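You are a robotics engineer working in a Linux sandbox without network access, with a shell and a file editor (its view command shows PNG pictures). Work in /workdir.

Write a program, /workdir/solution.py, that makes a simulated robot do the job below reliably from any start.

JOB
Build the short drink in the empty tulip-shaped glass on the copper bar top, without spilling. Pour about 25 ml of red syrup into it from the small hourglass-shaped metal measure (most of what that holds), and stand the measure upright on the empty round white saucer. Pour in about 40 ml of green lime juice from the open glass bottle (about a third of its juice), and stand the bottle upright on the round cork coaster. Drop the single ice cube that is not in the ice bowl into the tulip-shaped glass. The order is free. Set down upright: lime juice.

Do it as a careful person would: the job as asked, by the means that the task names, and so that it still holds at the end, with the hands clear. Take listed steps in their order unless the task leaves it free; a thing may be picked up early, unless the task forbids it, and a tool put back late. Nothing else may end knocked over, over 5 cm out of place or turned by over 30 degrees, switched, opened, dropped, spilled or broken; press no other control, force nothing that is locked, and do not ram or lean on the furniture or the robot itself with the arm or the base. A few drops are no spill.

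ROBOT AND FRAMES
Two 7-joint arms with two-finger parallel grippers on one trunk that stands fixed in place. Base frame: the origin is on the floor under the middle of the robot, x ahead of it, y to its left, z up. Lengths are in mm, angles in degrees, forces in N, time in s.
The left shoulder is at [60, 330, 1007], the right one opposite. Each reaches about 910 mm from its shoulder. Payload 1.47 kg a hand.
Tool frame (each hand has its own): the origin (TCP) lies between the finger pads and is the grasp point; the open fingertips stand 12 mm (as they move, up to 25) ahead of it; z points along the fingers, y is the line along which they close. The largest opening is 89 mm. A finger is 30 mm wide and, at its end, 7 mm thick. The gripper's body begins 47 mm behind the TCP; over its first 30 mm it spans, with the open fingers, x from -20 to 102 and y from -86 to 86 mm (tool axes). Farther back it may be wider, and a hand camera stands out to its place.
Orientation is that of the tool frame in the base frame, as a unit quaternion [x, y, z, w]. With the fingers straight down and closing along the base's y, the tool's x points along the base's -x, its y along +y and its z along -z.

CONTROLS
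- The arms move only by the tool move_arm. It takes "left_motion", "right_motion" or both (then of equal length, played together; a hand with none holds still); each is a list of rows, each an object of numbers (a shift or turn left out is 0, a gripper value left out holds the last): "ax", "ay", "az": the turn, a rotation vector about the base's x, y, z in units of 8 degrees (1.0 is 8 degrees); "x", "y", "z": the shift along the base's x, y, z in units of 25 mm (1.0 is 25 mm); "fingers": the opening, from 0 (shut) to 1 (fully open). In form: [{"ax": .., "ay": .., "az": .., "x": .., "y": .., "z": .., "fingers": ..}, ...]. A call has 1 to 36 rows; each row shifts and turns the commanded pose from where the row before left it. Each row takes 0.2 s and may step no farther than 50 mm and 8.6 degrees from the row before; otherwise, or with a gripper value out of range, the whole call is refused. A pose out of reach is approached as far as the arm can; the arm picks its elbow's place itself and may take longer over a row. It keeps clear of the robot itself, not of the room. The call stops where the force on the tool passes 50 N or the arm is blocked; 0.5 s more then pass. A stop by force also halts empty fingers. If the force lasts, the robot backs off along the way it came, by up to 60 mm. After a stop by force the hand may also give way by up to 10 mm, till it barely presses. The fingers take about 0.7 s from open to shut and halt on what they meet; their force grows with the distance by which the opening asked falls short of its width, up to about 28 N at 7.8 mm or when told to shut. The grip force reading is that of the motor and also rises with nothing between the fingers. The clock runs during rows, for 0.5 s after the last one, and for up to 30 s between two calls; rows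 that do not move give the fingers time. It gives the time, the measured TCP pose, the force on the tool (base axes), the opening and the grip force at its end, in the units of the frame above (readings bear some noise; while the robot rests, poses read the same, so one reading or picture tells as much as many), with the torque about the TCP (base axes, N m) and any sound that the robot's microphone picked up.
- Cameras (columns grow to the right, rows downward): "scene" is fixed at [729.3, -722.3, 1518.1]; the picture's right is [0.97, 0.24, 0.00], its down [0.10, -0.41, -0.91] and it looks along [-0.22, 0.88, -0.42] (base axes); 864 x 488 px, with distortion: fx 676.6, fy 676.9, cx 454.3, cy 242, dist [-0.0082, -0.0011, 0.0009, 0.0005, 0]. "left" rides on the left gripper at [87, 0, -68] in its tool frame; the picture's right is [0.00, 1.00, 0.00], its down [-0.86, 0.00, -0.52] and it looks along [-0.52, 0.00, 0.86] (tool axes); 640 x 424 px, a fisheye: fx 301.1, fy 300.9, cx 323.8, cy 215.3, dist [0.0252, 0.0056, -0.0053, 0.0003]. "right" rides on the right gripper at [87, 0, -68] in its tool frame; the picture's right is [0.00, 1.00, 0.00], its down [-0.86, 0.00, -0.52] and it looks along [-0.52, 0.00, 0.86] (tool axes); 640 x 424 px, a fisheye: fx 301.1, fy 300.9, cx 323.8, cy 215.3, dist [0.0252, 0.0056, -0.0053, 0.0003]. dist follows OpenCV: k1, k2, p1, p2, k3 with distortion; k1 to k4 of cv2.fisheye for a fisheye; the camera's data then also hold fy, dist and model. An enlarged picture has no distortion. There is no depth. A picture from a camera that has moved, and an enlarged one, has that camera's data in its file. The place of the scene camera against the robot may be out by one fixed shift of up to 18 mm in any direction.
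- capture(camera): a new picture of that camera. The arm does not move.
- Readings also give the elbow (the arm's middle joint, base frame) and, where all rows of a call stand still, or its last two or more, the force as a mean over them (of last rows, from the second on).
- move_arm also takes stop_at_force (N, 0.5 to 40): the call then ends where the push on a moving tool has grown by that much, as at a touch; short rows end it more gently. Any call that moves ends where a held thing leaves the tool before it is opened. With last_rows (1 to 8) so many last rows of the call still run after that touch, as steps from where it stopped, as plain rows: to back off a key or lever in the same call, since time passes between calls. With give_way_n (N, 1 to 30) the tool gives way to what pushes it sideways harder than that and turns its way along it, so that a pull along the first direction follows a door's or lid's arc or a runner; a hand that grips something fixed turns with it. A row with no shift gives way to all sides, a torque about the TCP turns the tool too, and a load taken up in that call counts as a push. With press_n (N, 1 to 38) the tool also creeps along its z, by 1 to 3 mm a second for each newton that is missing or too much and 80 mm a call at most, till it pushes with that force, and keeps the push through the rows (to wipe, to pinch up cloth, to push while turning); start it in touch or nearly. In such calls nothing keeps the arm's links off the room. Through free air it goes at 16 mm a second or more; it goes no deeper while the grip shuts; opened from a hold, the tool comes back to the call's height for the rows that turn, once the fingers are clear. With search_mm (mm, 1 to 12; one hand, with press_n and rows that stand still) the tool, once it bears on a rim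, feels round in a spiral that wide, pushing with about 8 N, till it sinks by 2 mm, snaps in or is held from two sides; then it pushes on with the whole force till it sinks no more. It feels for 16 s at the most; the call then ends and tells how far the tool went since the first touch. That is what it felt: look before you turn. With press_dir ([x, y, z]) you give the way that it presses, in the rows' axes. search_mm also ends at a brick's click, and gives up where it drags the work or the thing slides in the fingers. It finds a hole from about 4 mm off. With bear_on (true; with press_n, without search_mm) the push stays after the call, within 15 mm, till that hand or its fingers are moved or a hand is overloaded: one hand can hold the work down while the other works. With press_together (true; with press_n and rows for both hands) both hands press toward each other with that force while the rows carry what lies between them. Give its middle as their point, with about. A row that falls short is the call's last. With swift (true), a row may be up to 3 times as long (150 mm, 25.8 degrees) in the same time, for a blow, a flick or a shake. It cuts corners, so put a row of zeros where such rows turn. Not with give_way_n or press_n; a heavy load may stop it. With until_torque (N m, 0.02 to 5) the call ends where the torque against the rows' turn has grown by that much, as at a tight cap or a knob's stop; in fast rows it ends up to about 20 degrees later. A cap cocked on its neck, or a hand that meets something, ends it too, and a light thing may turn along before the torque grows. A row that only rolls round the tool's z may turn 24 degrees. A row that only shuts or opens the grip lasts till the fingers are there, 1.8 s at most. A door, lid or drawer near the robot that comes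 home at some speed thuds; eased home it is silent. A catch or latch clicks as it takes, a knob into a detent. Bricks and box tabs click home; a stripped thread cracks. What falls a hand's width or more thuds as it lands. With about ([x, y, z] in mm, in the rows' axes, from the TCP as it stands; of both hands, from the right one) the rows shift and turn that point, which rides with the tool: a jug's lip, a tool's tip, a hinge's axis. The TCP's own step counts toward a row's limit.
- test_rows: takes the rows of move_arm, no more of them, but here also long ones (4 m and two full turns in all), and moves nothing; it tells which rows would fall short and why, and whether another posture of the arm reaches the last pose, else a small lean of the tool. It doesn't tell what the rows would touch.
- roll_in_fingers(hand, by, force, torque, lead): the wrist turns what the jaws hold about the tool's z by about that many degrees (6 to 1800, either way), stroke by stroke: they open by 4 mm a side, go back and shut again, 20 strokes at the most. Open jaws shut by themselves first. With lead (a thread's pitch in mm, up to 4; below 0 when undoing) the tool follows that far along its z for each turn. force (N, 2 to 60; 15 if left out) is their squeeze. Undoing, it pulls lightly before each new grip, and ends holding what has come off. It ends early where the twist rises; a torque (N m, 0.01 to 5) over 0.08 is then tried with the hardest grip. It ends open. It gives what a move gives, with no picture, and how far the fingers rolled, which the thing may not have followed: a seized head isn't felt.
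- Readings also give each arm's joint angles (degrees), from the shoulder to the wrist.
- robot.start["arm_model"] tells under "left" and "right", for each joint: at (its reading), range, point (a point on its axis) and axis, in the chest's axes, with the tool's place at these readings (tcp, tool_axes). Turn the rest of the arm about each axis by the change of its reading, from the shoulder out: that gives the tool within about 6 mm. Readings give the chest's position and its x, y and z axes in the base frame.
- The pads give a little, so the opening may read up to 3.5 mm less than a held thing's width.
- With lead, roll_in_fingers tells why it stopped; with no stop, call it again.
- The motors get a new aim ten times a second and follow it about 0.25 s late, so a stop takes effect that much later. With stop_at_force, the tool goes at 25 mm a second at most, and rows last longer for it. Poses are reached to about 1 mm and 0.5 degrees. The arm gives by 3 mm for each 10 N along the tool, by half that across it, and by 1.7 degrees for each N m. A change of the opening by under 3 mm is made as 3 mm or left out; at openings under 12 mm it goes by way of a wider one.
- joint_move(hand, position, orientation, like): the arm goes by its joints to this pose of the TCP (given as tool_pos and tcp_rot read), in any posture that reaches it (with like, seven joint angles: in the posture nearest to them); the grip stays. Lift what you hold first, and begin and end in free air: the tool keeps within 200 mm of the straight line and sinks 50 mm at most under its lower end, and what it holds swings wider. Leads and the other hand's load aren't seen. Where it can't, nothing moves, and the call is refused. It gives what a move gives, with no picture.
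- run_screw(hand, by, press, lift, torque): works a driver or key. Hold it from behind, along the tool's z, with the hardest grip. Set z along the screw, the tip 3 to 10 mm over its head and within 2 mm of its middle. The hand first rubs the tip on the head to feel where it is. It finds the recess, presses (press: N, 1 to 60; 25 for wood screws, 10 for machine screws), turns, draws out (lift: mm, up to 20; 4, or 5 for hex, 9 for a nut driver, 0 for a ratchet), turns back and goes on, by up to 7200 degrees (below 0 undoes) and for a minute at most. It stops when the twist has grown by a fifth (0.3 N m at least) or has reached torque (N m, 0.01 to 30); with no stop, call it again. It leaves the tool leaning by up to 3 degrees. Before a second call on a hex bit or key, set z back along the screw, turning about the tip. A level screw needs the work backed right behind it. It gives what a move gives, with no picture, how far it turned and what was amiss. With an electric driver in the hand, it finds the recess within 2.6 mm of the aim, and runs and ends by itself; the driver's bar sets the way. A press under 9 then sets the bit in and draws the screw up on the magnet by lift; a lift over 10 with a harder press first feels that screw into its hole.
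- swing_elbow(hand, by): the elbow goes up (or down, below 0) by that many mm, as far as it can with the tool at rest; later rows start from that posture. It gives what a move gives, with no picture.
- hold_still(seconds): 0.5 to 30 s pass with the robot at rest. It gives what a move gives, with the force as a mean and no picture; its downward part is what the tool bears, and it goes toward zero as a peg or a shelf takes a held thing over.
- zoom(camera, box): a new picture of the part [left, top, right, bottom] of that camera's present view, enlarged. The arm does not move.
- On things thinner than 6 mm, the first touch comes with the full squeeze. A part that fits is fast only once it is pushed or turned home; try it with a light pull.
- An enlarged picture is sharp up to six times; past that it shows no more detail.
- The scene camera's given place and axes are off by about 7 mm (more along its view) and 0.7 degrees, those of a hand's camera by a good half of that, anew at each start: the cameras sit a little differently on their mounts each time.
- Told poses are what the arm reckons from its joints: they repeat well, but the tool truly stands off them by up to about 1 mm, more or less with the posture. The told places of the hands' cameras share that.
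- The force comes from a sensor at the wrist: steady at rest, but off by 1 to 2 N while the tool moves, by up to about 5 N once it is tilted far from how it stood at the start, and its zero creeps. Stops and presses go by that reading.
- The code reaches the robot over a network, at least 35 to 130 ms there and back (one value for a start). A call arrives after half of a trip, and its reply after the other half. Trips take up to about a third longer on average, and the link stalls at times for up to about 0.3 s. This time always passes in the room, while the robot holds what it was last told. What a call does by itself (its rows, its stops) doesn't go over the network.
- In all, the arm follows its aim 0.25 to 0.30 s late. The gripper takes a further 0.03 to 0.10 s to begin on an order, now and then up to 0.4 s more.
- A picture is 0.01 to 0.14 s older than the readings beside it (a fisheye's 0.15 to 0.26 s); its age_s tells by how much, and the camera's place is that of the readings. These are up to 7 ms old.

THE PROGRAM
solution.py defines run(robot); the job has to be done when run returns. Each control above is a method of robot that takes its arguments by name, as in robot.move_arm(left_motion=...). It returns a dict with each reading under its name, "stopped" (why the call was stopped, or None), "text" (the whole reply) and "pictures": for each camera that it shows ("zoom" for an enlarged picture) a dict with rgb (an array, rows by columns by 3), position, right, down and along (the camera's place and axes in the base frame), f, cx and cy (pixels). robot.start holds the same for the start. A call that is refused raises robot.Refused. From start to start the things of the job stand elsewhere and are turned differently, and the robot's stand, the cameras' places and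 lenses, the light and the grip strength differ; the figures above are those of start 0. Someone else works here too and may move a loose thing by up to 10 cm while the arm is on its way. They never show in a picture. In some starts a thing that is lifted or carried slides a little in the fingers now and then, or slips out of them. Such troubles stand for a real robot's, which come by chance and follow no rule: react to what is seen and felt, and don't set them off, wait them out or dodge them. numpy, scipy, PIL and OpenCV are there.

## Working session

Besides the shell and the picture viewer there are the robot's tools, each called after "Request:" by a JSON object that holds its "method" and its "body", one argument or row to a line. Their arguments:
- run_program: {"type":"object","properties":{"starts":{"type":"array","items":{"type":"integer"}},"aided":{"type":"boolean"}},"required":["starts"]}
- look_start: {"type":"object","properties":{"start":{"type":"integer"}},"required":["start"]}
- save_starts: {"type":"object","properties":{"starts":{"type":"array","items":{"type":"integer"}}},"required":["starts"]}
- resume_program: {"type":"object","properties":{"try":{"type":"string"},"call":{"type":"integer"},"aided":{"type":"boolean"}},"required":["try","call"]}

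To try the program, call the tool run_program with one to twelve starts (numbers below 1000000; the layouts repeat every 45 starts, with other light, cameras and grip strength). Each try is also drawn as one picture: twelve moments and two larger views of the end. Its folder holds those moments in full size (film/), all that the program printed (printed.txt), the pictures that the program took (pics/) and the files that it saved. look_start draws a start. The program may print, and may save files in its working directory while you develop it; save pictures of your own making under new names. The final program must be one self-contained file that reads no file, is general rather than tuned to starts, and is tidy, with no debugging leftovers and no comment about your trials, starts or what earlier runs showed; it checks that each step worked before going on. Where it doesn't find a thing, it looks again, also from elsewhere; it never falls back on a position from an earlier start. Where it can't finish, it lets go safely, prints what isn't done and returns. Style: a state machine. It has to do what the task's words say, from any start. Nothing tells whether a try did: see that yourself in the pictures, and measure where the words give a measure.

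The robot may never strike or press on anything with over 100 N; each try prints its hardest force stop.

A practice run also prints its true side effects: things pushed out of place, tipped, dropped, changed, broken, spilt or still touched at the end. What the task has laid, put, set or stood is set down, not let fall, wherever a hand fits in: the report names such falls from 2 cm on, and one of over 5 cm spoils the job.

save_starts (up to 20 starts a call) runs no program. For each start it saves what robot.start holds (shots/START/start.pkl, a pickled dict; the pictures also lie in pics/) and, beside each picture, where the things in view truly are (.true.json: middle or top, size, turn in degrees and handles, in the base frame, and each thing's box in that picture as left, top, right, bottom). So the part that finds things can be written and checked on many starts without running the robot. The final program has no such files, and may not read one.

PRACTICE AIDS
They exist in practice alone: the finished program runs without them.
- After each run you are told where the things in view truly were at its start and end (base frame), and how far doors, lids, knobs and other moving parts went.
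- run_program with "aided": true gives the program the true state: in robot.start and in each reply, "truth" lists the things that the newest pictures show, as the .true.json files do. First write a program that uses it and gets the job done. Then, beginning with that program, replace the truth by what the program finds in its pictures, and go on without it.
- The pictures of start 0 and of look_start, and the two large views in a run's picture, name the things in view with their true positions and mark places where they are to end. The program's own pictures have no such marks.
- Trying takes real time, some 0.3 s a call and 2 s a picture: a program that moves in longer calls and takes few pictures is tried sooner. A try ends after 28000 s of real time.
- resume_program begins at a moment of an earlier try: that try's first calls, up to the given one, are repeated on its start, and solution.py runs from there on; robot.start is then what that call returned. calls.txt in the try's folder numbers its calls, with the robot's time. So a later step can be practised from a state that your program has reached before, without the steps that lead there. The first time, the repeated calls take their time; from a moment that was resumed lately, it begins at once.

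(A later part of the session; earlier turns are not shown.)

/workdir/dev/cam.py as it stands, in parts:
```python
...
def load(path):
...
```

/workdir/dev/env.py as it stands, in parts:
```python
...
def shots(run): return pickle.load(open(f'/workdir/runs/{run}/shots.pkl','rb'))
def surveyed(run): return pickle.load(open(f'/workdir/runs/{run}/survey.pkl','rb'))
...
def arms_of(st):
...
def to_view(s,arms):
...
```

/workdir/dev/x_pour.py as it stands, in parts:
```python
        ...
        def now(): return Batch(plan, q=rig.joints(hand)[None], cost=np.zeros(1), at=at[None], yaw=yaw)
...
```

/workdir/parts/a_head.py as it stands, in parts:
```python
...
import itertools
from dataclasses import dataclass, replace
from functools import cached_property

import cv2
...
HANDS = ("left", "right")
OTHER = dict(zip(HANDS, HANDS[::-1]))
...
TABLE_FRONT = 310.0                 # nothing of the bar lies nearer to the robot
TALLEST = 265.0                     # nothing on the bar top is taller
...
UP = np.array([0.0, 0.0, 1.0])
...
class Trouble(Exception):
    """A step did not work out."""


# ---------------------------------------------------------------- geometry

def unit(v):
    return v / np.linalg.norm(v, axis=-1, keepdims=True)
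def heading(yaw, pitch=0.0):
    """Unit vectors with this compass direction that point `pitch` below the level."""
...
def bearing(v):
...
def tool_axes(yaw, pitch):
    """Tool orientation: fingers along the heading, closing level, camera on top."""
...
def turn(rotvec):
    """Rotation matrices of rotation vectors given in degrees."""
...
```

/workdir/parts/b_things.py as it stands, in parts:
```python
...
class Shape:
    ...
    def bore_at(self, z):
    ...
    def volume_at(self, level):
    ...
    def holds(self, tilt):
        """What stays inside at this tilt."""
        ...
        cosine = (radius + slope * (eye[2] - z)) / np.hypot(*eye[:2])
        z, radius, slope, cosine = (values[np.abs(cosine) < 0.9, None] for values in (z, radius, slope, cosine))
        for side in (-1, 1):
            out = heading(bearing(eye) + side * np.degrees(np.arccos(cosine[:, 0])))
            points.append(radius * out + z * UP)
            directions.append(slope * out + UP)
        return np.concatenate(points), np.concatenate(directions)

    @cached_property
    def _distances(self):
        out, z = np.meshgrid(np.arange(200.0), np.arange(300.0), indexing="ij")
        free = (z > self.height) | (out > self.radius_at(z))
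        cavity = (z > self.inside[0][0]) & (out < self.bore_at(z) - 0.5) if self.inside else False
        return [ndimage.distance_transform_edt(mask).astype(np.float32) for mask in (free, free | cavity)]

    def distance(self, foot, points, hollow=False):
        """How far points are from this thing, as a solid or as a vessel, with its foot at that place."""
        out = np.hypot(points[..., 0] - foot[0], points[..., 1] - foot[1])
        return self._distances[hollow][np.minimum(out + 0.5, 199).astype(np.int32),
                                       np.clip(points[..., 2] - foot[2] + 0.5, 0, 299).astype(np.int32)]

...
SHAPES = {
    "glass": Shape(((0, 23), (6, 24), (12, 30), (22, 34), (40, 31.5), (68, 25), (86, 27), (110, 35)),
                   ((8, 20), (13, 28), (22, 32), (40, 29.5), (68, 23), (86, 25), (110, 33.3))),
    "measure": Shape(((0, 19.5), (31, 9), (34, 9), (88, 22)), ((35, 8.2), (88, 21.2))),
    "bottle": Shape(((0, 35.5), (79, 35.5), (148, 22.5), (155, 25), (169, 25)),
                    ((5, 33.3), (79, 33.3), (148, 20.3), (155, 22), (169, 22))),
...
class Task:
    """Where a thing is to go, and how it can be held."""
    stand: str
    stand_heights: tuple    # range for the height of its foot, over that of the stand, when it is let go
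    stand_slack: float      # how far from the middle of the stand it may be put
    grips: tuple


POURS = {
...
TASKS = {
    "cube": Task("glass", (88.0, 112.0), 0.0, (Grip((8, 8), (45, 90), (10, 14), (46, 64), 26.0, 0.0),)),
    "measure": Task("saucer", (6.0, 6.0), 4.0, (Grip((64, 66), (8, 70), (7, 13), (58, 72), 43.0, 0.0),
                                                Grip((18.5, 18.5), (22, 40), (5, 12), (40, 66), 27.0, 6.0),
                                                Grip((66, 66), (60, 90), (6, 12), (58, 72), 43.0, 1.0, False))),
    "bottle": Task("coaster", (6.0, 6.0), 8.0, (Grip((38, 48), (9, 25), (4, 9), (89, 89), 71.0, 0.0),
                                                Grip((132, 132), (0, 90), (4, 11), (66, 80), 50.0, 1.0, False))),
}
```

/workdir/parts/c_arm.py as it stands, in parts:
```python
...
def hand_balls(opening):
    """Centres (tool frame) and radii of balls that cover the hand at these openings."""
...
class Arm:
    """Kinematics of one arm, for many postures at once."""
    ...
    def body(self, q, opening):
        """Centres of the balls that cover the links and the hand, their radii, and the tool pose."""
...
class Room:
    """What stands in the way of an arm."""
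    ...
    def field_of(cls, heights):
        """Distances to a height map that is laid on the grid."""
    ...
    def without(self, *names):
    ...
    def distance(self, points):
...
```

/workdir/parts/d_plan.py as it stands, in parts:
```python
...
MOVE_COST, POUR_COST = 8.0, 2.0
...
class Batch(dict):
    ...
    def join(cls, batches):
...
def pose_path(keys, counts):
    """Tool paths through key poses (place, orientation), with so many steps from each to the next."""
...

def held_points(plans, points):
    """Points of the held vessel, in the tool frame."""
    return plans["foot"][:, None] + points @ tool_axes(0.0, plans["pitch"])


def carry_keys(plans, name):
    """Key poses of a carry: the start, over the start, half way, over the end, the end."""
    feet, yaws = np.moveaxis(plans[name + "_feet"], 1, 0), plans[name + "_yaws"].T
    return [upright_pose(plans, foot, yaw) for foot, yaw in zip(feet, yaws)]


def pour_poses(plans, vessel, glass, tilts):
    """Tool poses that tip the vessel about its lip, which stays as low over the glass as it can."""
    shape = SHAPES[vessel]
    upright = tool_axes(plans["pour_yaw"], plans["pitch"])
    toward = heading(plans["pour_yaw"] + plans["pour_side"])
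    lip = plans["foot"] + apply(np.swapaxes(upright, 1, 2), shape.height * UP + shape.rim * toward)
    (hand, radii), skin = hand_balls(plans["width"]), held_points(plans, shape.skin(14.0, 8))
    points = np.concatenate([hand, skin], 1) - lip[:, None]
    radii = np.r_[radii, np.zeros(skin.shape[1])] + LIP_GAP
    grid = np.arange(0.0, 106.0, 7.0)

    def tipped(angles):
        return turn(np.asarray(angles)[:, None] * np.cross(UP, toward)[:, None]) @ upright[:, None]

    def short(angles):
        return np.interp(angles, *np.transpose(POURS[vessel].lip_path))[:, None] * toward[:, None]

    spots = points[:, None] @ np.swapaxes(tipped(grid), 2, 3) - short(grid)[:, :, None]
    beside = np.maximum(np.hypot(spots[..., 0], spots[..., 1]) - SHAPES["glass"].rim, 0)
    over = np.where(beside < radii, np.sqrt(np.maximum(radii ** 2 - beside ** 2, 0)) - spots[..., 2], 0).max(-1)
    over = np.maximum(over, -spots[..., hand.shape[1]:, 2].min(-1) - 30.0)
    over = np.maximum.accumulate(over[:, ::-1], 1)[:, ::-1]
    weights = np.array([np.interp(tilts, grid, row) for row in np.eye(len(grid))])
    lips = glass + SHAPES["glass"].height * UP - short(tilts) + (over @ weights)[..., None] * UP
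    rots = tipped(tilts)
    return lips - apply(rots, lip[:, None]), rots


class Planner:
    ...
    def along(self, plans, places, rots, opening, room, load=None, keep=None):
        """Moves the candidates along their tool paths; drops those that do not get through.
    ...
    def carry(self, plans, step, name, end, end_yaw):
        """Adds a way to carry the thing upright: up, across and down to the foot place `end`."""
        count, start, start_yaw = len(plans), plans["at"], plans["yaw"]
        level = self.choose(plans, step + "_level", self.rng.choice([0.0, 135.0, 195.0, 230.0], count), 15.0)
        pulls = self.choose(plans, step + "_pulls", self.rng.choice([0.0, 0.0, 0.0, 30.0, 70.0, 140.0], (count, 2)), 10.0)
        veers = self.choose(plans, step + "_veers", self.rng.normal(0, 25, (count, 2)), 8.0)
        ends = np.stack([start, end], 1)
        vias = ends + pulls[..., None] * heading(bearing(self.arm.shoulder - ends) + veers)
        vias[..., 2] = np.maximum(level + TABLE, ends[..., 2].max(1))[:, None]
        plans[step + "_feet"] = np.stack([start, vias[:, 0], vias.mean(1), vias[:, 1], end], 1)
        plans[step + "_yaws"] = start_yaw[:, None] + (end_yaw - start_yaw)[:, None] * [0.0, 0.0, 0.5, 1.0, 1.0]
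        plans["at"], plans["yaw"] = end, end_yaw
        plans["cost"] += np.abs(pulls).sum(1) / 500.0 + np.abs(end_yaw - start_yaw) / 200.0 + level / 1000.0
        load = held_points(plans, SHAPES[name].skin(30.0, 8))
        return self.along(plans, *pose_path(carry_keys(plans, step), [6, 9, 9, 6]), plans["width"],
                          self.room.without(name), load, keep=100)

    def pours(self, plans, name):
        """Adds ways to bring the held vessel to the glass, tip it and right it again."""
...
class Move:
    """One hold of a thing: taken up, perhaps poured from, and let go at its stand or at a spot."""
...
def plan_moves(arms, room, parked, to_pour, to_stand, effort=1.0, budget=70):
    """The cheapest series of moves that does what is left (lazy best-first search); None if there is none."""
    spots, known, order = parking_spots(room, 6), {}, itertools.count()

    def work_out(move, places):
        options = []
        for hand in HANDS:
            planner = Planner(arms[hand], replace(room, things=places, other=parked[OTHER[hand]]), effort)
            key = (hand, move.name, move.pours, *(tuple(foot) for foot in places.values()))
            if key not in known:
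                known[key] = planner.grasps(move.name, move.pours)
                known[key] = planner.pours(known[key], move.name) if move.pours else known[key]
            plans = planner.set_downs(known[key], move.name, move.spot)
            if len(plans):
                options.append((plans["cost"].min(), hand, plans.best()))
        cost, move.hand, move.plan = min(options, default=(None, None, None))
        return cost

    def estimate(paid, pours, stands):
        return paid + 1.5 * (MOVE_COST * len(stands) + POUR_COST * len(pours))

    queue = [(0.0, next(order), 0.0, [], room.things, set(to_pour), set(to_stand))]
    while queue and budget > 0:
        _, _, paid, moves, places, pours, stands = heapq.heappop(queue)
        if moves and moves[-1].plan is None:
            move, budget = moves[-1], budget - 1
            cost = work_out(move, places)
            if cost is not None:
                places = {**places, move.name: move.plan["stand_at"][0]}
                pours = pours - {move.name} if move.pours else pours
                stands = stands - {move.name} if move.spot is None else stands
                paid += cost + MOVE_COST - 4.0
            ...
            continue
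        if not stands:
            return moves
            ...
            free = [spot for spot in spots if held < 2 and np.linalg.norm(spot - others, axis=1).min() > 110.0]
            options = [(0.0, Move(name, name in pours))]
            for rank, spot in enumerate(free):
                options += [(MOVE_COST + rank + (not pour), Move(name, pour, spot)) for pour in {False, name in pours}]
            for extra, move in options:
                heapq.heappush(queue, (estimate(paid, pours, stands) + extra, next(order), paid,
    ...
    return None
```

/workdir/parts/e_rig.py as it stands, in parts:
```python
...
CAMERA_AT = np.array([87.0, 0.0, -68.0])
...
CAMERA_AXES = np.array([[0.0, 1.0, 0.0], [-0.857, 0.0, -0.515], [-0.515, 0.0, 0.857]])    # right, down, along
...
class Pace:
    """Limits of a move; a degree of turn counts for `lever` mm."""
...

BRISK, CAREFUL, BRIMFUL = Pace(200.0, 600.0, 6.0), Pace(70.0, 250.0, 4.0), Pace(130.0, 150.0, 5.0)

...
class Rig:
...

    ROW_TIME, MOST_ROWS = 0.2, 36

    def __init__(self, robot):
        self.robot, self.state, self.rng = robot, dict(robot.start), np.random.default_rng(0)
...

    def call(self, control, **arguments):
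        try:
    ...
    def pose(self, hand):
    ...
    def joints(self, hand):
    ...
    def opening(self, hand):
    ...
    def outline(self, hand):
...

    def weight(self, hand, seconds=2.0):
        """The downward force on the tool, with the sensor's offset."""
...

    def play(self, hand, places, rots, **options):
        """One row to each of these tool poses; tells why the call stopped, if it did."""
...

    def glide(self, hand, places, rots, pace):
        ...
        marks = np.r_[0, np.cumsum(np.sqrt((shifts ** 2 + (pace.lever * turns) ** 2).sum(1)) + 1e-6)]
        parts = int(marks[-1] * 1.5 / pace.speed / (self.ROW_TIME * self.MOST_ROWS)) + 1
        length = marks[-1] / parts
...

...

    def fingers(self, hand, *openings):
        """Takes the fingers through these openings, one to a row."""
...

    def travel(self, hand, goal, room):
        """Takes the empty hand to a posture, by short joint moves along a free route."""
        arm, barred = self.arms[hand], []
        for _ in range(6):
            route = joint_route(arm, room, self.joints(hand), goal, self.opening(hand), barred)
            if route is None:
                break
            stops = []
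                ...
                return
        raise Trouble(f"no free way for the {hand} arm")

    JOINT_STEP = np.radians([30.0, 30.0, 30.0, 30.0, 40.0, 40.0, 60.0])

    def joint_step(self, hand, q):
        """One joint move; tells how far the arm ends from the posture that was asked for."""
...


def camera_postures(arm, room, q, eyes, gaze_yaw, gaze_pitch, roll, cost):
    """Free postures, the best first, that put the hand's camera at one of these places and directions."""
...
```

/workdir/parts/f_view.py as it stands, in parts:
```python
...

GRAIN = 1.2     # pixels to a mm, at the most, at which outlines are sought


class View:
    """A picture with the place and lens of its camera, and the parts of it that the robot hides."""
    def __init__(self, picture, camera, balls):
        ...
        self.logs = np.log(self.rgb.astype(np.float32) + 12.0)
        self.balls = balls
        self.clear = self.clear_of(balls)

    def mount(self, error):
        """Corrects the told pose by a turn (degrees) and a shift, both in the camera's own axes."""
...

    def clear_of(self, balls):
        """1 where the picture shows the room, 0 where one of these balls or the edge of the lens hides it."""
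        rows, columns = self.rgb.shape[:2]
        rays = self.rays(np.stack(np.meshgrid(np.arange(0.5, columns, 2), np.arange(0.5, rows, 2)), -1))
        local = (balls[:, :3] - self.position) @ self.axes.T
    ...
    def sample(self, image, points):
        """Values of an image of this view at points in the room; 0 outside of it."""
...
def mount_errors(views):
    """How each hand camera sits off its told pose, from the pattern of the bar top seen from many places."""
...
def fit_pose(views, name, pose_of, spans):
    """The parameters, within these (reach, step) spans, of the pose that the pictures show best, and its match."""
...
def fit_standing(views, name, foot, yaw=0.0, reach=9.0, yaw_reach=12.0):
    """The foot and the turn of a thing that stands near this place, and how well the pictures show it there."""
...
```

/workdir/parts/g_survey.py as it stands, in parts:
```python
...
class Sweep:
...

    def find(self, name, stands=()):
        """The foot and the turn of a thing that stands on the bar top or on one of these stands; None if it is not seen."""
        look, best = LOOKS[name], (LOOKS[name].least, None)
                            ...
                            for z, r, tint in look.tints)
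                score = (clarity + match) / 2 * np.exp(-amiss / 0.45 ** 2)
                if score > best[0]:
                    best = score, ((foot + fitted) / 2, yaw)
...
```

View /workdir/view/a.png

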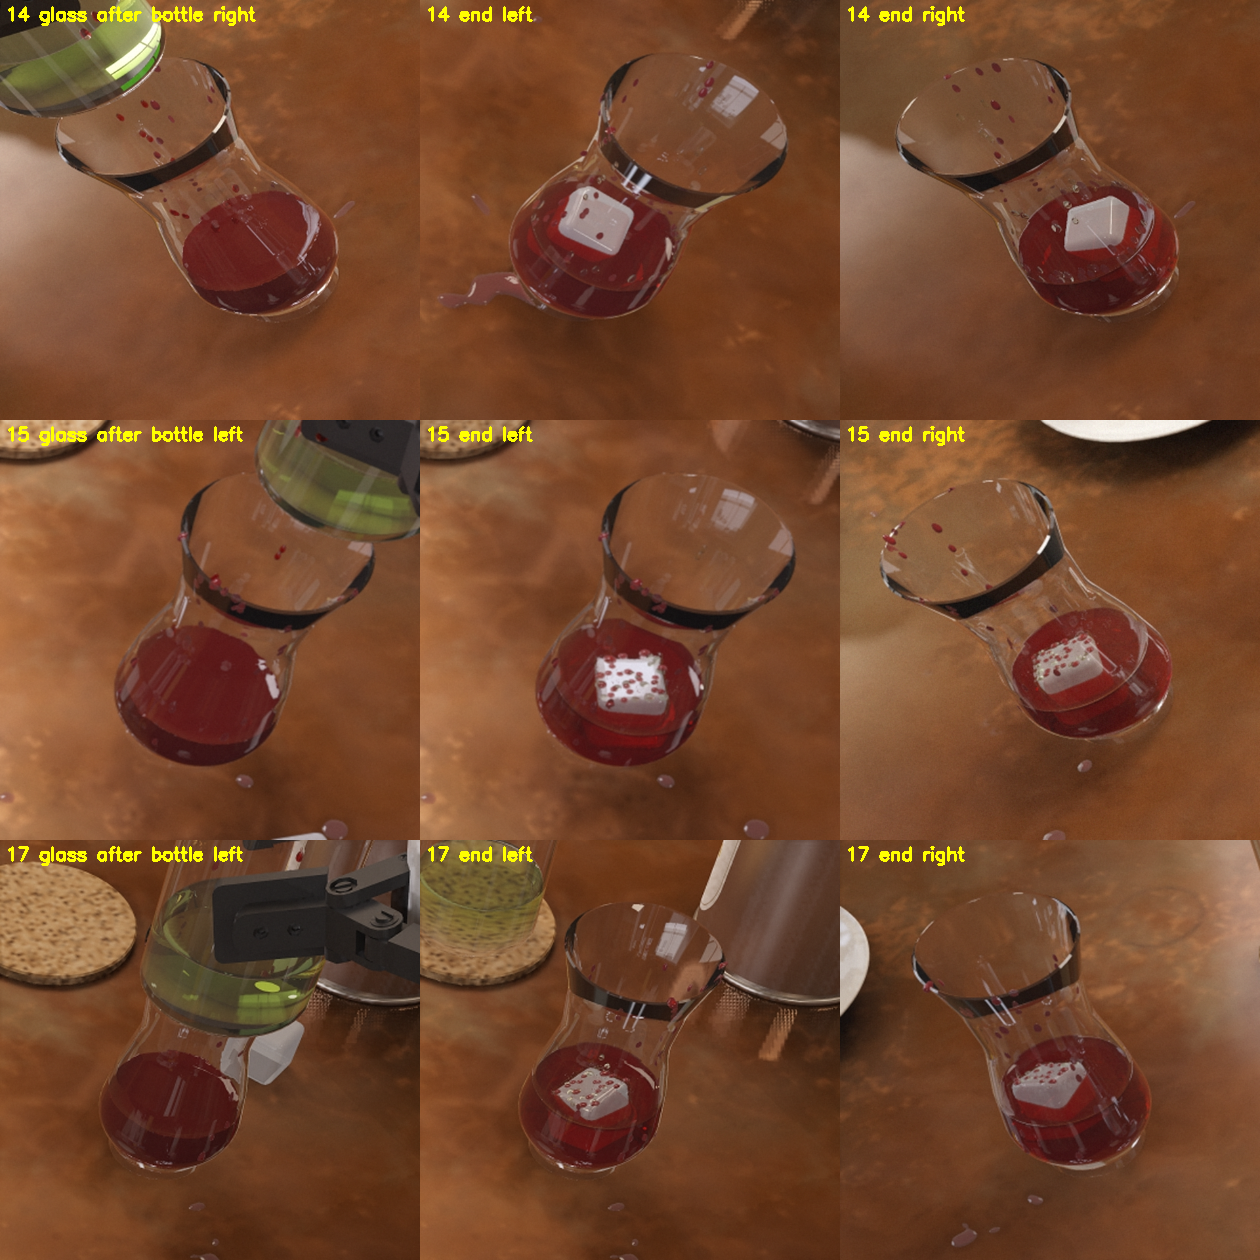

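```bash
cd /workdir; export OMP_NUM_THREADS=1 OPENBLAS_NUM_THREADS=1; python3 - <<'E'
p='parts/f_view.py'; s=open(p).read()
s=s.replace("""        self.balls = balls
        self.clear = self.clear_of(balls)
""","""        self.balls = balls
""")
s=s.replace("""    def clear_of(self, balls):
        \"\"\"1 where the picture shows the room, 0 where one of these balls or the edge of the lens hides it.\"\"\"
        rows, columns = self.rgb.shape[:2]
""","""    @cached_property
    def clear(self):
        \"\"\"1 where the picture shows the room, 0 where one of the balls or the edge of the lens hides it.\"\"\"
        (rows, columns), balls = self.rgb.shape[:2], self.balls
""")
open(p,'w').write(s)
E
cat > /tmp/c.py <<'E'
exec(open('/workdir/dev/env.py').read())
from collections import defaultdict
res=defaultdict(list); rng=np.random.default_rng(0)
for run in sys.argv[1:]:
    try: S=shots(run)
    except Exception as e: print(run,e); continue
    _,T,st=surveyed(run); arms=arms_of(st); E=pickle.load(open(f'runs/{run}/mount.pkl','rb'))
    for s in S:
        w=s['tag'].split()
        if s['hand']=='scene' or s['rgb'] is None: continue
        if w[0] in('ready','left','half'): n=w[1]
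        elif w[:2]==['watch','ready']: n=w[2]
        elif w[:2]==['watch','pour']: n='glass'
        elif w[:2]==['watch','stand']: n=TASKS[w[2]].stand
        else: continue
        if w[0]=='left' and n=='cube': continue
        t=s['truth'][n]; foot=np.r_[t['centre'][:2],t['foot_top_z'][0]]
        if t['tilt']>3: continue
        v=to_view(s,arms).mount(E[s['hand']])
        f,y,m=fit_standing([v],n,foot,t['yaw'],reach=18,yaw_reach=18)
        nulls=[]
        for k in range(4):
            g=foot+rng.uniform(22,100)*heading(rng.uniform(0,360)); f2,_,m2=fit_standing([v],n,g,t['yaw'],reach=18,yaw_reach=18); nulls.append((m2,np.linalg.norm(f2-g)))
        res[' '.join(w[:-1])+' '+n].append((m,np.linalg.norm(f-foot),nulls))
for k,r in sorted(res.items()):
    print(k,' '.join('%.2f/%.0f'%(m,d) for m,d,_ in sorted(r,key=lambda x:x[0])),'| null near:',' '.join('%.2f/%.0f'%n for _,_,ns in r for n in ns if n[1]<8),'max %.2f'%max(n[0] for _,_,ns in r for n in ns),'of',4*len(r))
E
python3 /tmp/c.py 029_start{6,7,8,9,10,11} 031_start{12,13,14,15,16,17}
```

```text
half bottle 0.31/1 0.32/2 0.33/3 0.34/2 0.37/2 0.37/5 0.38/11 0.38/2 0.41/2 0.47/2 | null near: 0.19/4 0.18/8 0.13/6 0.19/4 0.19/5 0.26/3 0.19/3 max 0.32 of 40
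half cube 0.60/1 0.66/1 0.68/3 0.68/1 0.68/2 0.70/3 0.74/2 0.75/0 | null near: 0.24/8 0.19/7 max 0.31 of 32
half measure 0.25/1 0.28/2 0.29/2 0.30/2 0.32/4 0.33/2 0.33/2 0.36/1 0.36/3 0.37/3 0.40/1 0.41/3 | null near: 0.09/3 0.16/3 0.13/8 0.26/6 0.09/5 max 0.35 of 48
left bottle 0.25/4 0.31/4 0.32/9 0.35/2 0.38/2 0.40/4 0.40/2 0.42/3 0.42/2 | null near: 0.17/7 0.21/6 0.29/6 0.09/8 max 0.29 of 36
left measure 0.26/3 0.27/3 0.30/2 0.31/1 0.32/1 0.35/2 0.37/2 0.38/3 0.40/2 | null near: 0.13/7 0.09/3 0.09/7 max 0.26 of 36
ready bottle 0.15/5 0.19/4 0.21/4 0.25/2 0.31/4 0.33/2 0.33/3 0.33/2 0.34/1 0.36/1 0.37/3 0.37/2 0.37/0 0.38/3 0.39/2 0.42/2 | null near: 0.13/2 0.13/4 0.11/4 0.12/2 max 0.39 of 64
ready cube 0.45/1 0.47/1 0.47/1 0.50/4 0.55/1 0.59/1 0.61/2 0.61/2 0.67/0 0.73/2 0.73/3 0.74/2 | null near: 0.13/5 0.17/6 max 0.52 of 48
ready measure 0.25/5 0.27/3 0.32/4 0.32/4 0.33/3 0.34/2 0.35/1 0.35/1 0.35/1 0.35/2 0.36/2 0.36/2 0.37/3 0.38/4 0.40/4 0.42/1 0.43/2 0.48/1 | null near: 0.10/8 0.12/5 0.18/5 0.12/7 max 0.47 of 72
watch pour glass 0.26/4 0.26/4 0.28/3 0.29/3 0.29/1 0.29/1 0.29/3 0.30/1 0.30/4 0.30/4 0.30/2 0.30/4 0.32/5 0.32/5 0.34/4 0.34/3 0.35/2 0.36/4 0.36/3 0.42/3 | null near: 0.05/8 0.10/1 0.10/6 0.10/6 0.09/7 0.07/7 0.09/2 0.06/6 max 0.28 of 80
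watch ready bottle 0.18/8 0.25/2 0.33/6 0.38/2 0.40/8 0.40/2 0.41/5 0.45/5 | null near: 0.15/6 max 0.34 of 32
watch ready cube 0.23/6 0.27/17 0.36/3 0.46/2 0.47/1 0.50/3 | null near: 0.16/2 0.08/2 max 0.50 of 24
watch ready measure 0.30/2 0.44/3 0.44/1 0.45/3 0.55/5 0.56/4 | null near: 0.12/5 0.17/7 max 0.19 of 24
watch stand coaster 0.15/5 0.15/7 0.15/3 0.37/6 0.38/5 0.39/3 0.41/5 0.46/0 0.46/4 | null near: 0.05/5 max 0.28 of 36
watch stand glass 0.27/1 0.32/4 0.32/4 0.33/3 0.35/2 0.36/5 0.39/3 | null near: 0.06/8 0.14/6 0.11/5 0.09/3 max 0.25 of 28
watch stand saucer 0.37/5 0.46/4 0.47/5 0.48/4 0.48/3 0.49/5 0.49/6 0.49/1 0.50/4 0.50/6 0.51/2 0.55/3 | null near: 0.07/7 0.03/4 0.08/3 max 0.22 of 48
```

```bash
cd /workdir; export OMP_NUM_THREADS=1 OPENBLAS_NUM_THREADS=1; python3 - <<'E'
p='parts/b_things.py'; s=open(p).read()
s=s.replace("""    stand_slack: float      # how far from the middle of the stand it may be put
    grips: tuple
""","""    stand_slack: float      # how far from the middle of the stand it may be put
    grips: tuple
    sag: float = 0.0        # room kept under it, in case it sinks in the fingers
""")
s=s.replace("""(66, 80), 50.0, 1.0, False))),
}""","""(66, 80), 50.0, 1.0, False)), 12.0),
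}""")
open(p,'w').write(s)

p='parts/d_plan.py'; s=open(p).read()
old=s[s.index("def held_points"):s.index("def carry_keys")]
s=s.replace(old,'''def held_points(plans, name, spacing=30.0):
    """Points on the held thing, and as far under it as it may sink, in the tool frame."""
    skin = SHAPES[name].skin(spacing, 8)
    return plans["foot"][:, None] + np.r_[skin, skin[:9] - TASKS[name].sag * UP] @ tool_axes(0.0, plans["pitch"])


''')
s=s.replace("held_points(plans, shape.skin(14.0, 8))","held_points(plans, vessel, 14.0)")
s=s.replace("""        load = held_points(plans, SHAPES[name].skin(30.0, 8))
        return self.along(plans, *pose_path(carry_keys(plans, step), [6, 9, 9, 6]), plans["width"],
                          self.room.without(name), load, keep=100)""","""        return self.along(plans, *pose_path(carry_keys(plans, step), [6, 9, 9, 6]), plans["width"],
                          self.room.without(name), held_points(plans, name), keep=100)""")
s=s.replace("""        load = held_points(plans, SHAPES[name].skin(30.0, 8))
        plans = self.along(plans, *path, plans["width"], self.room.without(name, "glass"), load, keep=100)""","""        plans = self.along(plans, *path, plans["width"], self.room.without(name, "glass"), held_points(plans, name), keep=100)""")
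s=s.replace('''    """The cheapest series of moves that does what is left (lazy best-first search); None if there is none."""''',
'''    """The cheapest series of moves that does what is left (lazy best-first search); None if there is none.

    The pours keep their order and the cube comes last: only the red of the syrup shows the level well.
    """''')
s=s.replace("set(to_pour), set(to_stand))]","list(to_pour), set(to_stand))]")
s=s.replace("pours = pours - {move.name} if move.pours else pours","pours = pours[move.pours:]")
s=s.replace("""            options = [(0.0, Move(name, name in pours))]
            for rank, spot in enumerate(free):
                options += [(MOVE_COST + rank + (not pour), Move(name, pour, spot)) for pour in {False, name in pours}]
""","""            due, waits = name in pours[:1], name in pours[1:] or (name == "cube" and pours)
            options = [] if waits else [(0.0, Move(name, due))]
            for rank, spot in enumerate(free):
                options += [(MOVE_COST + rank + (not pour), Move(name, pour, spot)) for pour in {False, due}]
""")
open(p,'w').write(s)
E
grep -n "held_points" parts/*.py dev/x_*.py | cut -c1-150
(python3 dev/offplan.py $(seq 0 2 44) > /tmp/plan0.txt 2>&1 &); (python3 dev/offplan.py $(seq 1 2 43) > /tmp/plan1.txt 2>&1 &) ; sleep 2; python3 - <<'E'
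exec(open('/workdir/dev/env.py').read())
m=SHAPES['measure']; b=SHAPES['bottle']; g=SHAPES['glass']
print([(t,round(m.holds(t),1)) for t in (0,10,20,30,40,47,53,58,62,70)])
print([(t,round(b.holds(t),1)) for t in (75,80,82,84,85,86,87,88,89,90)])
print([(z,round(g.volume_at(z),1)) for z in (15,18,19,20,21,25,30,32,33,34,35,40)])
E
```

```text
parts/d_plan.py:50:def held_points(plans, name, spacing=30.0):
parts/d_plan.py:68:    (hand, radii), skin = hand_balls(plans["width"]), held_points(plans, vessel, 14.0)
parts/d_plan.py:214:                          self.room.without(name), held_points(plans, name), keep=100)
parts/d_plan.py:235:        plans = self.along(plans, *path, plans["width"], self.room.without(name, "glass"), held_points(plans, name), keep=100)
dev/x_shoot.py:23:    return R.T@(t['centre']-p)-held_points(plan, SHAPES[v].height/2*UP[None])[0, 0], 'tilt', t['tilt'], 'open', rig.opening(hand)
[(0, 38.3), (10, 33.4), (20, 28.7), (30, 24.2), (40, 19.4), (47, 15.8), (53, 12.4), (58, 9.4), (62, 6.8), (70, 2.0)]
[(75, 243.5), (80, 169.6), (82, 140.5), (84, 112.2), (85, 98.6), (86, 85.3), (87, 72.6), (88, 60.4), (89, 48.8), (90, 38.1)]
[(15, np.float64(14.2)), (18, np.float64(22.5)), (19, np.float64(25.4)), (20, np.float64(28.4)), (21, np.float64(31.4)), (25, np.float64(44.1)), (30, np.float64(59.5)), (32, np.float64(65.4)), (33, np.float64(68.3)), (34, np.float64(71.2)), (35, np.float64(74.1)), (40, np.float64(88.1))]
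```

```bash
cd /workdir; export OMP_NUM_THREADS=1 OPENBLAS_NUM_THREADS=1; python3 - <<'E'
p='parts/a_head.py'; s=open(p).read()
s=s.replace("from dataclasses import dataclass, replace\n","from dataclasses import dataclass, replace\nfrom enum import Enum, auto\n")
open(p,'w').write(s)

p='parts/e_rig.py'; s=open(p).read()
s=s.replace("BRISK, CAREFUL, BRIMFUL = Pace(200.0, 600.0, 6.0), Pace(70.0, 250.0, 4.0), Pace(130.0, 150.0, 5.0)",
"BRISK, STEADY = Pace(200.0, 600.0, 6.0), Pace(130.0, 150.0, 5.0)\nCAREFUL, BRIMFUL = Pace(70.0, 250.0, 4.0), Pace(90.0, 50.0, 5.0)")
s=s.replace("""    ROW_TIME, MOST_ROWS = 0.2, 36
""","""    ROW_TIME, MOST_ROWS = 0.2, 36
    JOINT_STEP = np.radians([30.0, 30.0, 30.0, 30.0, 40.0, 40.0, 60.0])
""")
s=s.replace("""    JOINT_STEP = np.radians([30.0, 30.0, 30.0, 30.0, 40.0, 40.0, 60.0])

    def joint_step""","""    def joint_step""")
old=s[s.index("    def weight("):s.index("    def play(")]
s=s.replace(old,'''    def balls(self, hand):
        """Balls (x, y, z, radius) that cover the arm and its hand as they are now."""
        (centres, radii, _, _), (place, rot) = self.arms[hand].body(self.joints(hand), self.opening(hand)), self.pose(hand)
        centres[len(Arm.LINKS):] = place + hand_balls(self.opening(hand))[0] @ rot.T
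        return np.c_[centres, radii + 2.0]

    def wait(self, seconds):
        self.call("hold_still", seconds=seconds)

''')
s=s.replace("""        parts = int(marks[-1] * 1.5""","""        if marks[-1] < 2.0:
            return
        parts = int(marks[-1] * 1.5""")
s=s.replace("""    def fingers(self, hand, *openings):""",'''    def lower(self, hand, place, rot):
        """Lowers the tool toward this pose, or a little past it, till what it holds bears on something."""
        for _ in range(12):
            start = self.pose(hand)[0][2] - place[2]
            heights = np.arange(start - 1.5, -8.0, -1.5)[:self.MOST_ROWS, None]
            if not len(heights):
                break
            touched = self.play(hand, place + heights * UP, np.tile(rot, (len(heights), 1, 1)), stop_at_force=3.0)
            end = self.pose(hand)[0][2] - place[2]
            if touched and min(end, start - end) < 3.0:     # an early touch counts once it is felt twice
                return
        raise Trouble("nothing bears the thing that is set down")

    def fingers(self, hand, *openings):''')
s=s.replace("""        arm, barred = self.arms[hand], []
        for _ in range(6):
""","""        arm, barred = self.arms[hand], []
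        if np.abs(goal - self.joints(hand)).max() < 0.01:
            return
        for _ in range(6):
""")
open(p,'w').write(s)

p='parts/f_view.py'; s=open(p).read()
s+='''

def confirm(view, name, foot, yaw=0.0, slack=8.0):
    """The foot and the turn of a thing as the picture shows it; Trouble unless it shows it at this place."""
    fitted, yaw, match = fit_standing([view], name, foot, yaw, reach=18.0, yaw_reach=18.0)
    if match < 0.16 or np.linalg.norm(fitted - foot) > slack:
        raise Trouble(f"the {name} is not seen where it was")
    return fitted, yaw


def fit_held(view, name, place, rot, foot):
    """How a vessel that was upright, with its foot there in the tool frame, has slid in the fingers.

    Gives its foot as it is now, how far it has swung about the closing line, and the match.
    """
    def pose_of(x):
        swing = turn(x[:, 2:] * rot[:, 1])
        return place + swing @ (rot @ foot) + x[:, :1] * np.cross(rot[:, 1], -UP) - x[:, 1:2] * UP, swing

    x, match = fit_pose([view], name, pose_of, [(6.0, 1.5), (21.0, 1.5), (16.0, 1.0)])
    return (pose_of(x[None])[0][0] - place) @ rot, x[2], match


def far_wall(eye, glass, heights, count):
    """Points on the inside of the glass, on arcs that lie across from the eye."""
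    arc = heading(bearing(glass - eye)[..., None, None] + np.linspace(-35.0, 35.0, count))
    return glass + heights[:, None, None] * UP + SHAPES["glass"].bore_at(np.maximum(heights, 17.0))[:, None, None] * arc


def drink_level(view, glass):
    """The height at which the red of the drink ends on the far wall of the glass; 0 if it shows no red."""
    heights = np.arange(8.0, 64.0, 0.1)
    red = np.median(view.sample(view.logs, far_wall(view.position, glass, heights, 41)) @ REDNESS, 1)
    edge = 20 + np.argmin(ndimage.gaussian_filter1d(red, 5.0, order=1)[20:-20])
    return heights[edge] - MENISCUS if red[edge - 20] - red[edge + 20] > 0.2 else 0.0


def cube_share(view, glass, level):
    """How much of the top of the drink is pale, as it is where an ice cube floats."""
    top = glass + level * UP + np.sqrt(np.linspace(0, 1, 12))[:, None, None] * 24.0 * heading(np.arange(0, 360, 10.0))
    red = view.sample(view.logs, top) @ REDNESS
    return np.mean(red < 0.4 * np.percentile(red, 85))
'''
s=s.replace("""GRAIN = 1.2     # pixels to a mm, at the most, at which outlines are sought
""","""GRAIN = 1.2                             # pixels to a mm, at the most, at which outlines are sought
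REDNESS = np.array([1.0, -2.0, 1.0])    # of log colours: high for the drink, near 0 for copper and for ice
MENISCUS = 1.2                          # the drink stands this much higher at the wall of the glass
""")
open(p,'w').write(s)

p='parts/g_survey.py'; s=open(p).read()
s=s.replace('''    def find(self, name, stands=()):
        """The foot and the turn of a thing that stands on the bar top or on one of these stands; None if it is not seen."""''',
'''    def find(self, name, stands=(), last=None):
        """The foot and the turn of a thing that stands on the bar top or on one of these stands; None if it is not seen.

        Where the thing was last, its outline is enough to know it by.
        """''')
s=s.replace("""                score = (clarity + match) / 2 * np.exp(-amiss / 0.45 ** 2)
""","""                stayed = last is not None and np.linalg.norm(foot - last) < 10.0
                score = (clarity + match) / 2 * (1.0 if stayed else np.exp(-amiss / 0.45 ** 2))
""")
open(p,'w').write(s)
E
cat > parts/h_scout.py <<'E'
# ---------------------------------------------------------------- looking about

def hidden_share(eyes, targets, room, balls):
    """For each eye, the share of its targets that the things in the room or these balls hide from it."""
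    rays = unit(eyes[:, None] - targets)
    offsets = balls[:, :3] - targets[:, :, None]
    ahead = np.maximum((offsets * rays[:, :, None]).sum(-1), 0)
    by_balls = (offsets ** 2).sum(-1) - ahead ** 2 < (balls[:, 3] + 8.0) ** 2
    by_things = room.distance(targets[:, :, None] + np.arange(15.0, 450.0, 12.0)[:, None] * rays[:, :, None]) < 8.0
    return (by_balls.any(-1) | by_things.any(-1)).mean(1)


class Scout:
    """Takes the hand cameras about, high over the bar top, and takes their pictures."""

    # The places (x, and y on the hand's own side) from which the bar top is surveyed, and where the camera rests.
    EYES = ((300, 490), (290, 280), (310, 70), (450, 170), (600, 60), (740, 160),
            (590, 280), (730, 400), (610, 520), (460, 380), (440, 620))
    EYE_HEIGHT, REST = 1370.0, (330, 520, 1480)

    def __init__(self, rig):
        self.rig, self.errors, self.rests = rig, {}, {}
        heights = np.outer(Room.GRID[0] > TABLE_FRONT, np.full(len(Room.GRID[1]), TALLEST))
        self.sky = Room(Room.field_of(heights), {})     # what is free whatever stands on the bar top

    def view(self, hand, picture):
        balls = np.concatenate([self.rig.balls(side) for side in HANDS])
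        return View(picture, hand, balls).mount(self.errors.get(hand, np.zeros(6)))

    def capture(self, hand):
        return self.view(hand, self.rig.call("capture", camera=hand)["pictures"][hand])

    def close_up(self, hand, point, reach):
        """An enlarged picture of what lies within reach of a point."""
        lens, (place, rot) = self.rig.robot.start["pictures"][hand], self.rig.pose(hand)
        local = CAMERA_AXES @ ((point - place) @ rot - CAMERA_AT)
        middle = lens["f"] * np.arccos(unit(local)[2]) * unit(local[:2]) + [lens["cx"], lens["cy"]]
        half = lens["f"] * reach / np.linalg.norm(local)
        box = np.clip(np.r_[middle - half, middle + half], 0, np.tile(lens["rgb"].shape[1::-1], 2))
        return self.view(hand, self.rig.call("zoom", camera=hand, box=box.tolist())["pictures"]["zoom"])

    def aim(self, hand, eye, yaw, pitch, scatter=1.0):
        """Takes the camera to about this place and direction; tells whether it got there."""
        rig, room = self.rig, replace(self.sky, other=self.rig.outline(OTHER[hand]))
        off = rig.rng.normal(0, 1, (300, 6)) * rig.rng.uniform(0, 1, (300, 1))
        eye = eye + rig.rng.normal(0, 30.0 * (scatter - 1), 3) * [1, 1, 0]
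        plans = camera_postures(rig.arms[hand], room, rig.joints(hand), eye + off[:, :3] * [25, 25, 15], yaw + off[:, 3] * 20,
                                pitch + off[:, 4] * 6, off[:, 5] * 8, 0.3 * (off ** 2).sum(1))
        return self.take_first(hand, plans, room)

    def take_first(self, hand, plans, room):
        """Takes the arm to the first of these postures that has a way to it; tells whether one had."""
        for i in range(min(len(plans), 3)):
            try:
                self.rig.travel(hand, plans["q"][i], room)
                return True
            except NoWay:
                continue
        return False

    def survey(self, scatter):
        """Pictures of the whole bar top, from places that scatter so much; both hands end at rest."""
        sides = {"left": np.array([1.0, 1.0, 1.0]), "right": np.array([1.0, -1.0, 1.0])}
        inmost_last = sorted(HANDS, key=lambda hand: -(self.rig.pose(hand)[0] * sides[hand])[1])
        views = [self.capture(hand) for hand in HANDS]
        for hands, eyes in ((inmost_last, self.EYES[:1]), (HANDS, self.EYES[1:])):
            for hand in hands:
                for x, y in eyes:
                    eye = sides[hand] * [x, y, self.EYE_HEIGHT]
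                    outward = bearing(eye - self.rig.arms[hand].shoulder)
                    if self.aim(hand, eye, outward / 2, np.interp(x, [300, 740], [72, 90]), scatter):
                        views.append(self.capture(hand))
                if len(eyes) > 1:
                    self.aim(hand, sides[hand] * self.REST, -40.0 * sides[hand][1], 62.0)
                    views.append(self.capture(hand))
                    self.rests[hand] = self.rig.joints(hand)
        self.errors = self.errors or mount_errors(views)
        return [view.mount(self.errors[view.camera]) for view in views]

    def watch(self, hand, middle, targets_of, room, balls, outlines):
        """Takes the camera to where neither the room nor these balls hide its targets round a middle.

        The arm stays clear of these outlines of the other one, the first of which is how that stands now.
        """
        rig, count = self.rig, 1200
        yaw, pitch, away = (rig.rng.uniform(*span, count) for span in ((-150, 150), (24, 60), (400, 850)))
        eyes = middle - away[:, None] * heading(yaw, pitch)
        cost = away / 130.0 + np.maximum(pitch - 40.0, 0) / 6.0 + 25.0 * hidden_share(eyes, targets_of(eyes), room, balls)
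        off = rig.rng.uniform(-1, 1, (3, count))
        plans = camera_postures(rig.arms[hand], replace(self.sky, other=outlines + [0, 0, 0, 25.0]), rig.joints(hand), eyes,
                                yaw + 22.0 * off[0], pitch + 8.0 + 12.0 * off[1], 10.0 * off[2], cost)
        if not self.take_first(hand, plans, replace(self.sky, other=outlines[0])):
            raise Trouble(f"the {hand} hand finds no place to watch from")
E
python3 - <<'E'
p='parts/a_head.py'; s=open(p).read()
s=s.replace('''    """A step did not work out."""
''','''    """A step did not work out."""


class NoWay(Trouble):
    """No free way was found for an arm."""
''')
open(p,'w').write(s)
p='parts/e_rig.py'; s=open(p).read()
s=s.replace('raise Trouble(f"no free way for the {hand} arm")','raise NoWay(f"no free way for the {hand} arm")')
open(p,'w').write(s)
E
cat /tmp/plan0.txt /tmp/plan1.txt | sort -n
```

```text
 0 mRP>S w43 p20 c6.7 | bRP>S w71 p21 c7.2 | cR>S w26 p68 c3.9 h109 14s
 1 mLP>S w43 p44 c4.5 | bLP>S w71 p12 c4.6 | cR>S w26 p47 c3.3 h93 16s
 2 mLP>S w43 p47 c5.9 | bLP>S w71 p15 c7.1 | cR>S w26 p59 c3.4 h93 13s
 3 cR>[563  10] w26 p82 c1.5 h0 | mRP>S w43 p15 c11.9 | bLP>S w71 p9 c4.7 | cL>S w26 p51 c3.9 h96 54s
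 4 mLP>S w43 p40 c4.6 | bLP>S w71 p17 c4.7 | cR>S w26 p47 c3.5 h95 15s
 5 mRP>S w43 p11 c5.8 | bRP>S w71 p19 c4.8 | cR>S w26 p48 c4.0 h95 11s
 6 mLP>S w43 p23 c5.4 | bLP>S w71 p15 c5.1 | cR>S w26 p55 c3.6 h93 15s
 7 mLP>S w43 p45 c5.3 | bLP>S w71 p18 c4.9 | cR>S w26 p54 c3.5 h95 16s
 8 mLP>S w43 p44 c4.9 | bLP>S w71 p16 c4.8 | cR>S w26 p48 c3.5 h95 15s
10 mLP>S w43 p58 c4.6 | bLP>S w71 p13 c4.9 | cR>S w26 p48 c3.4 h94 13s
12 mLP>S w43 p18 c4.4 | bLP>S w71 p22 c5.4 | cR>S w26 p45 c3.6 h96 17s
```

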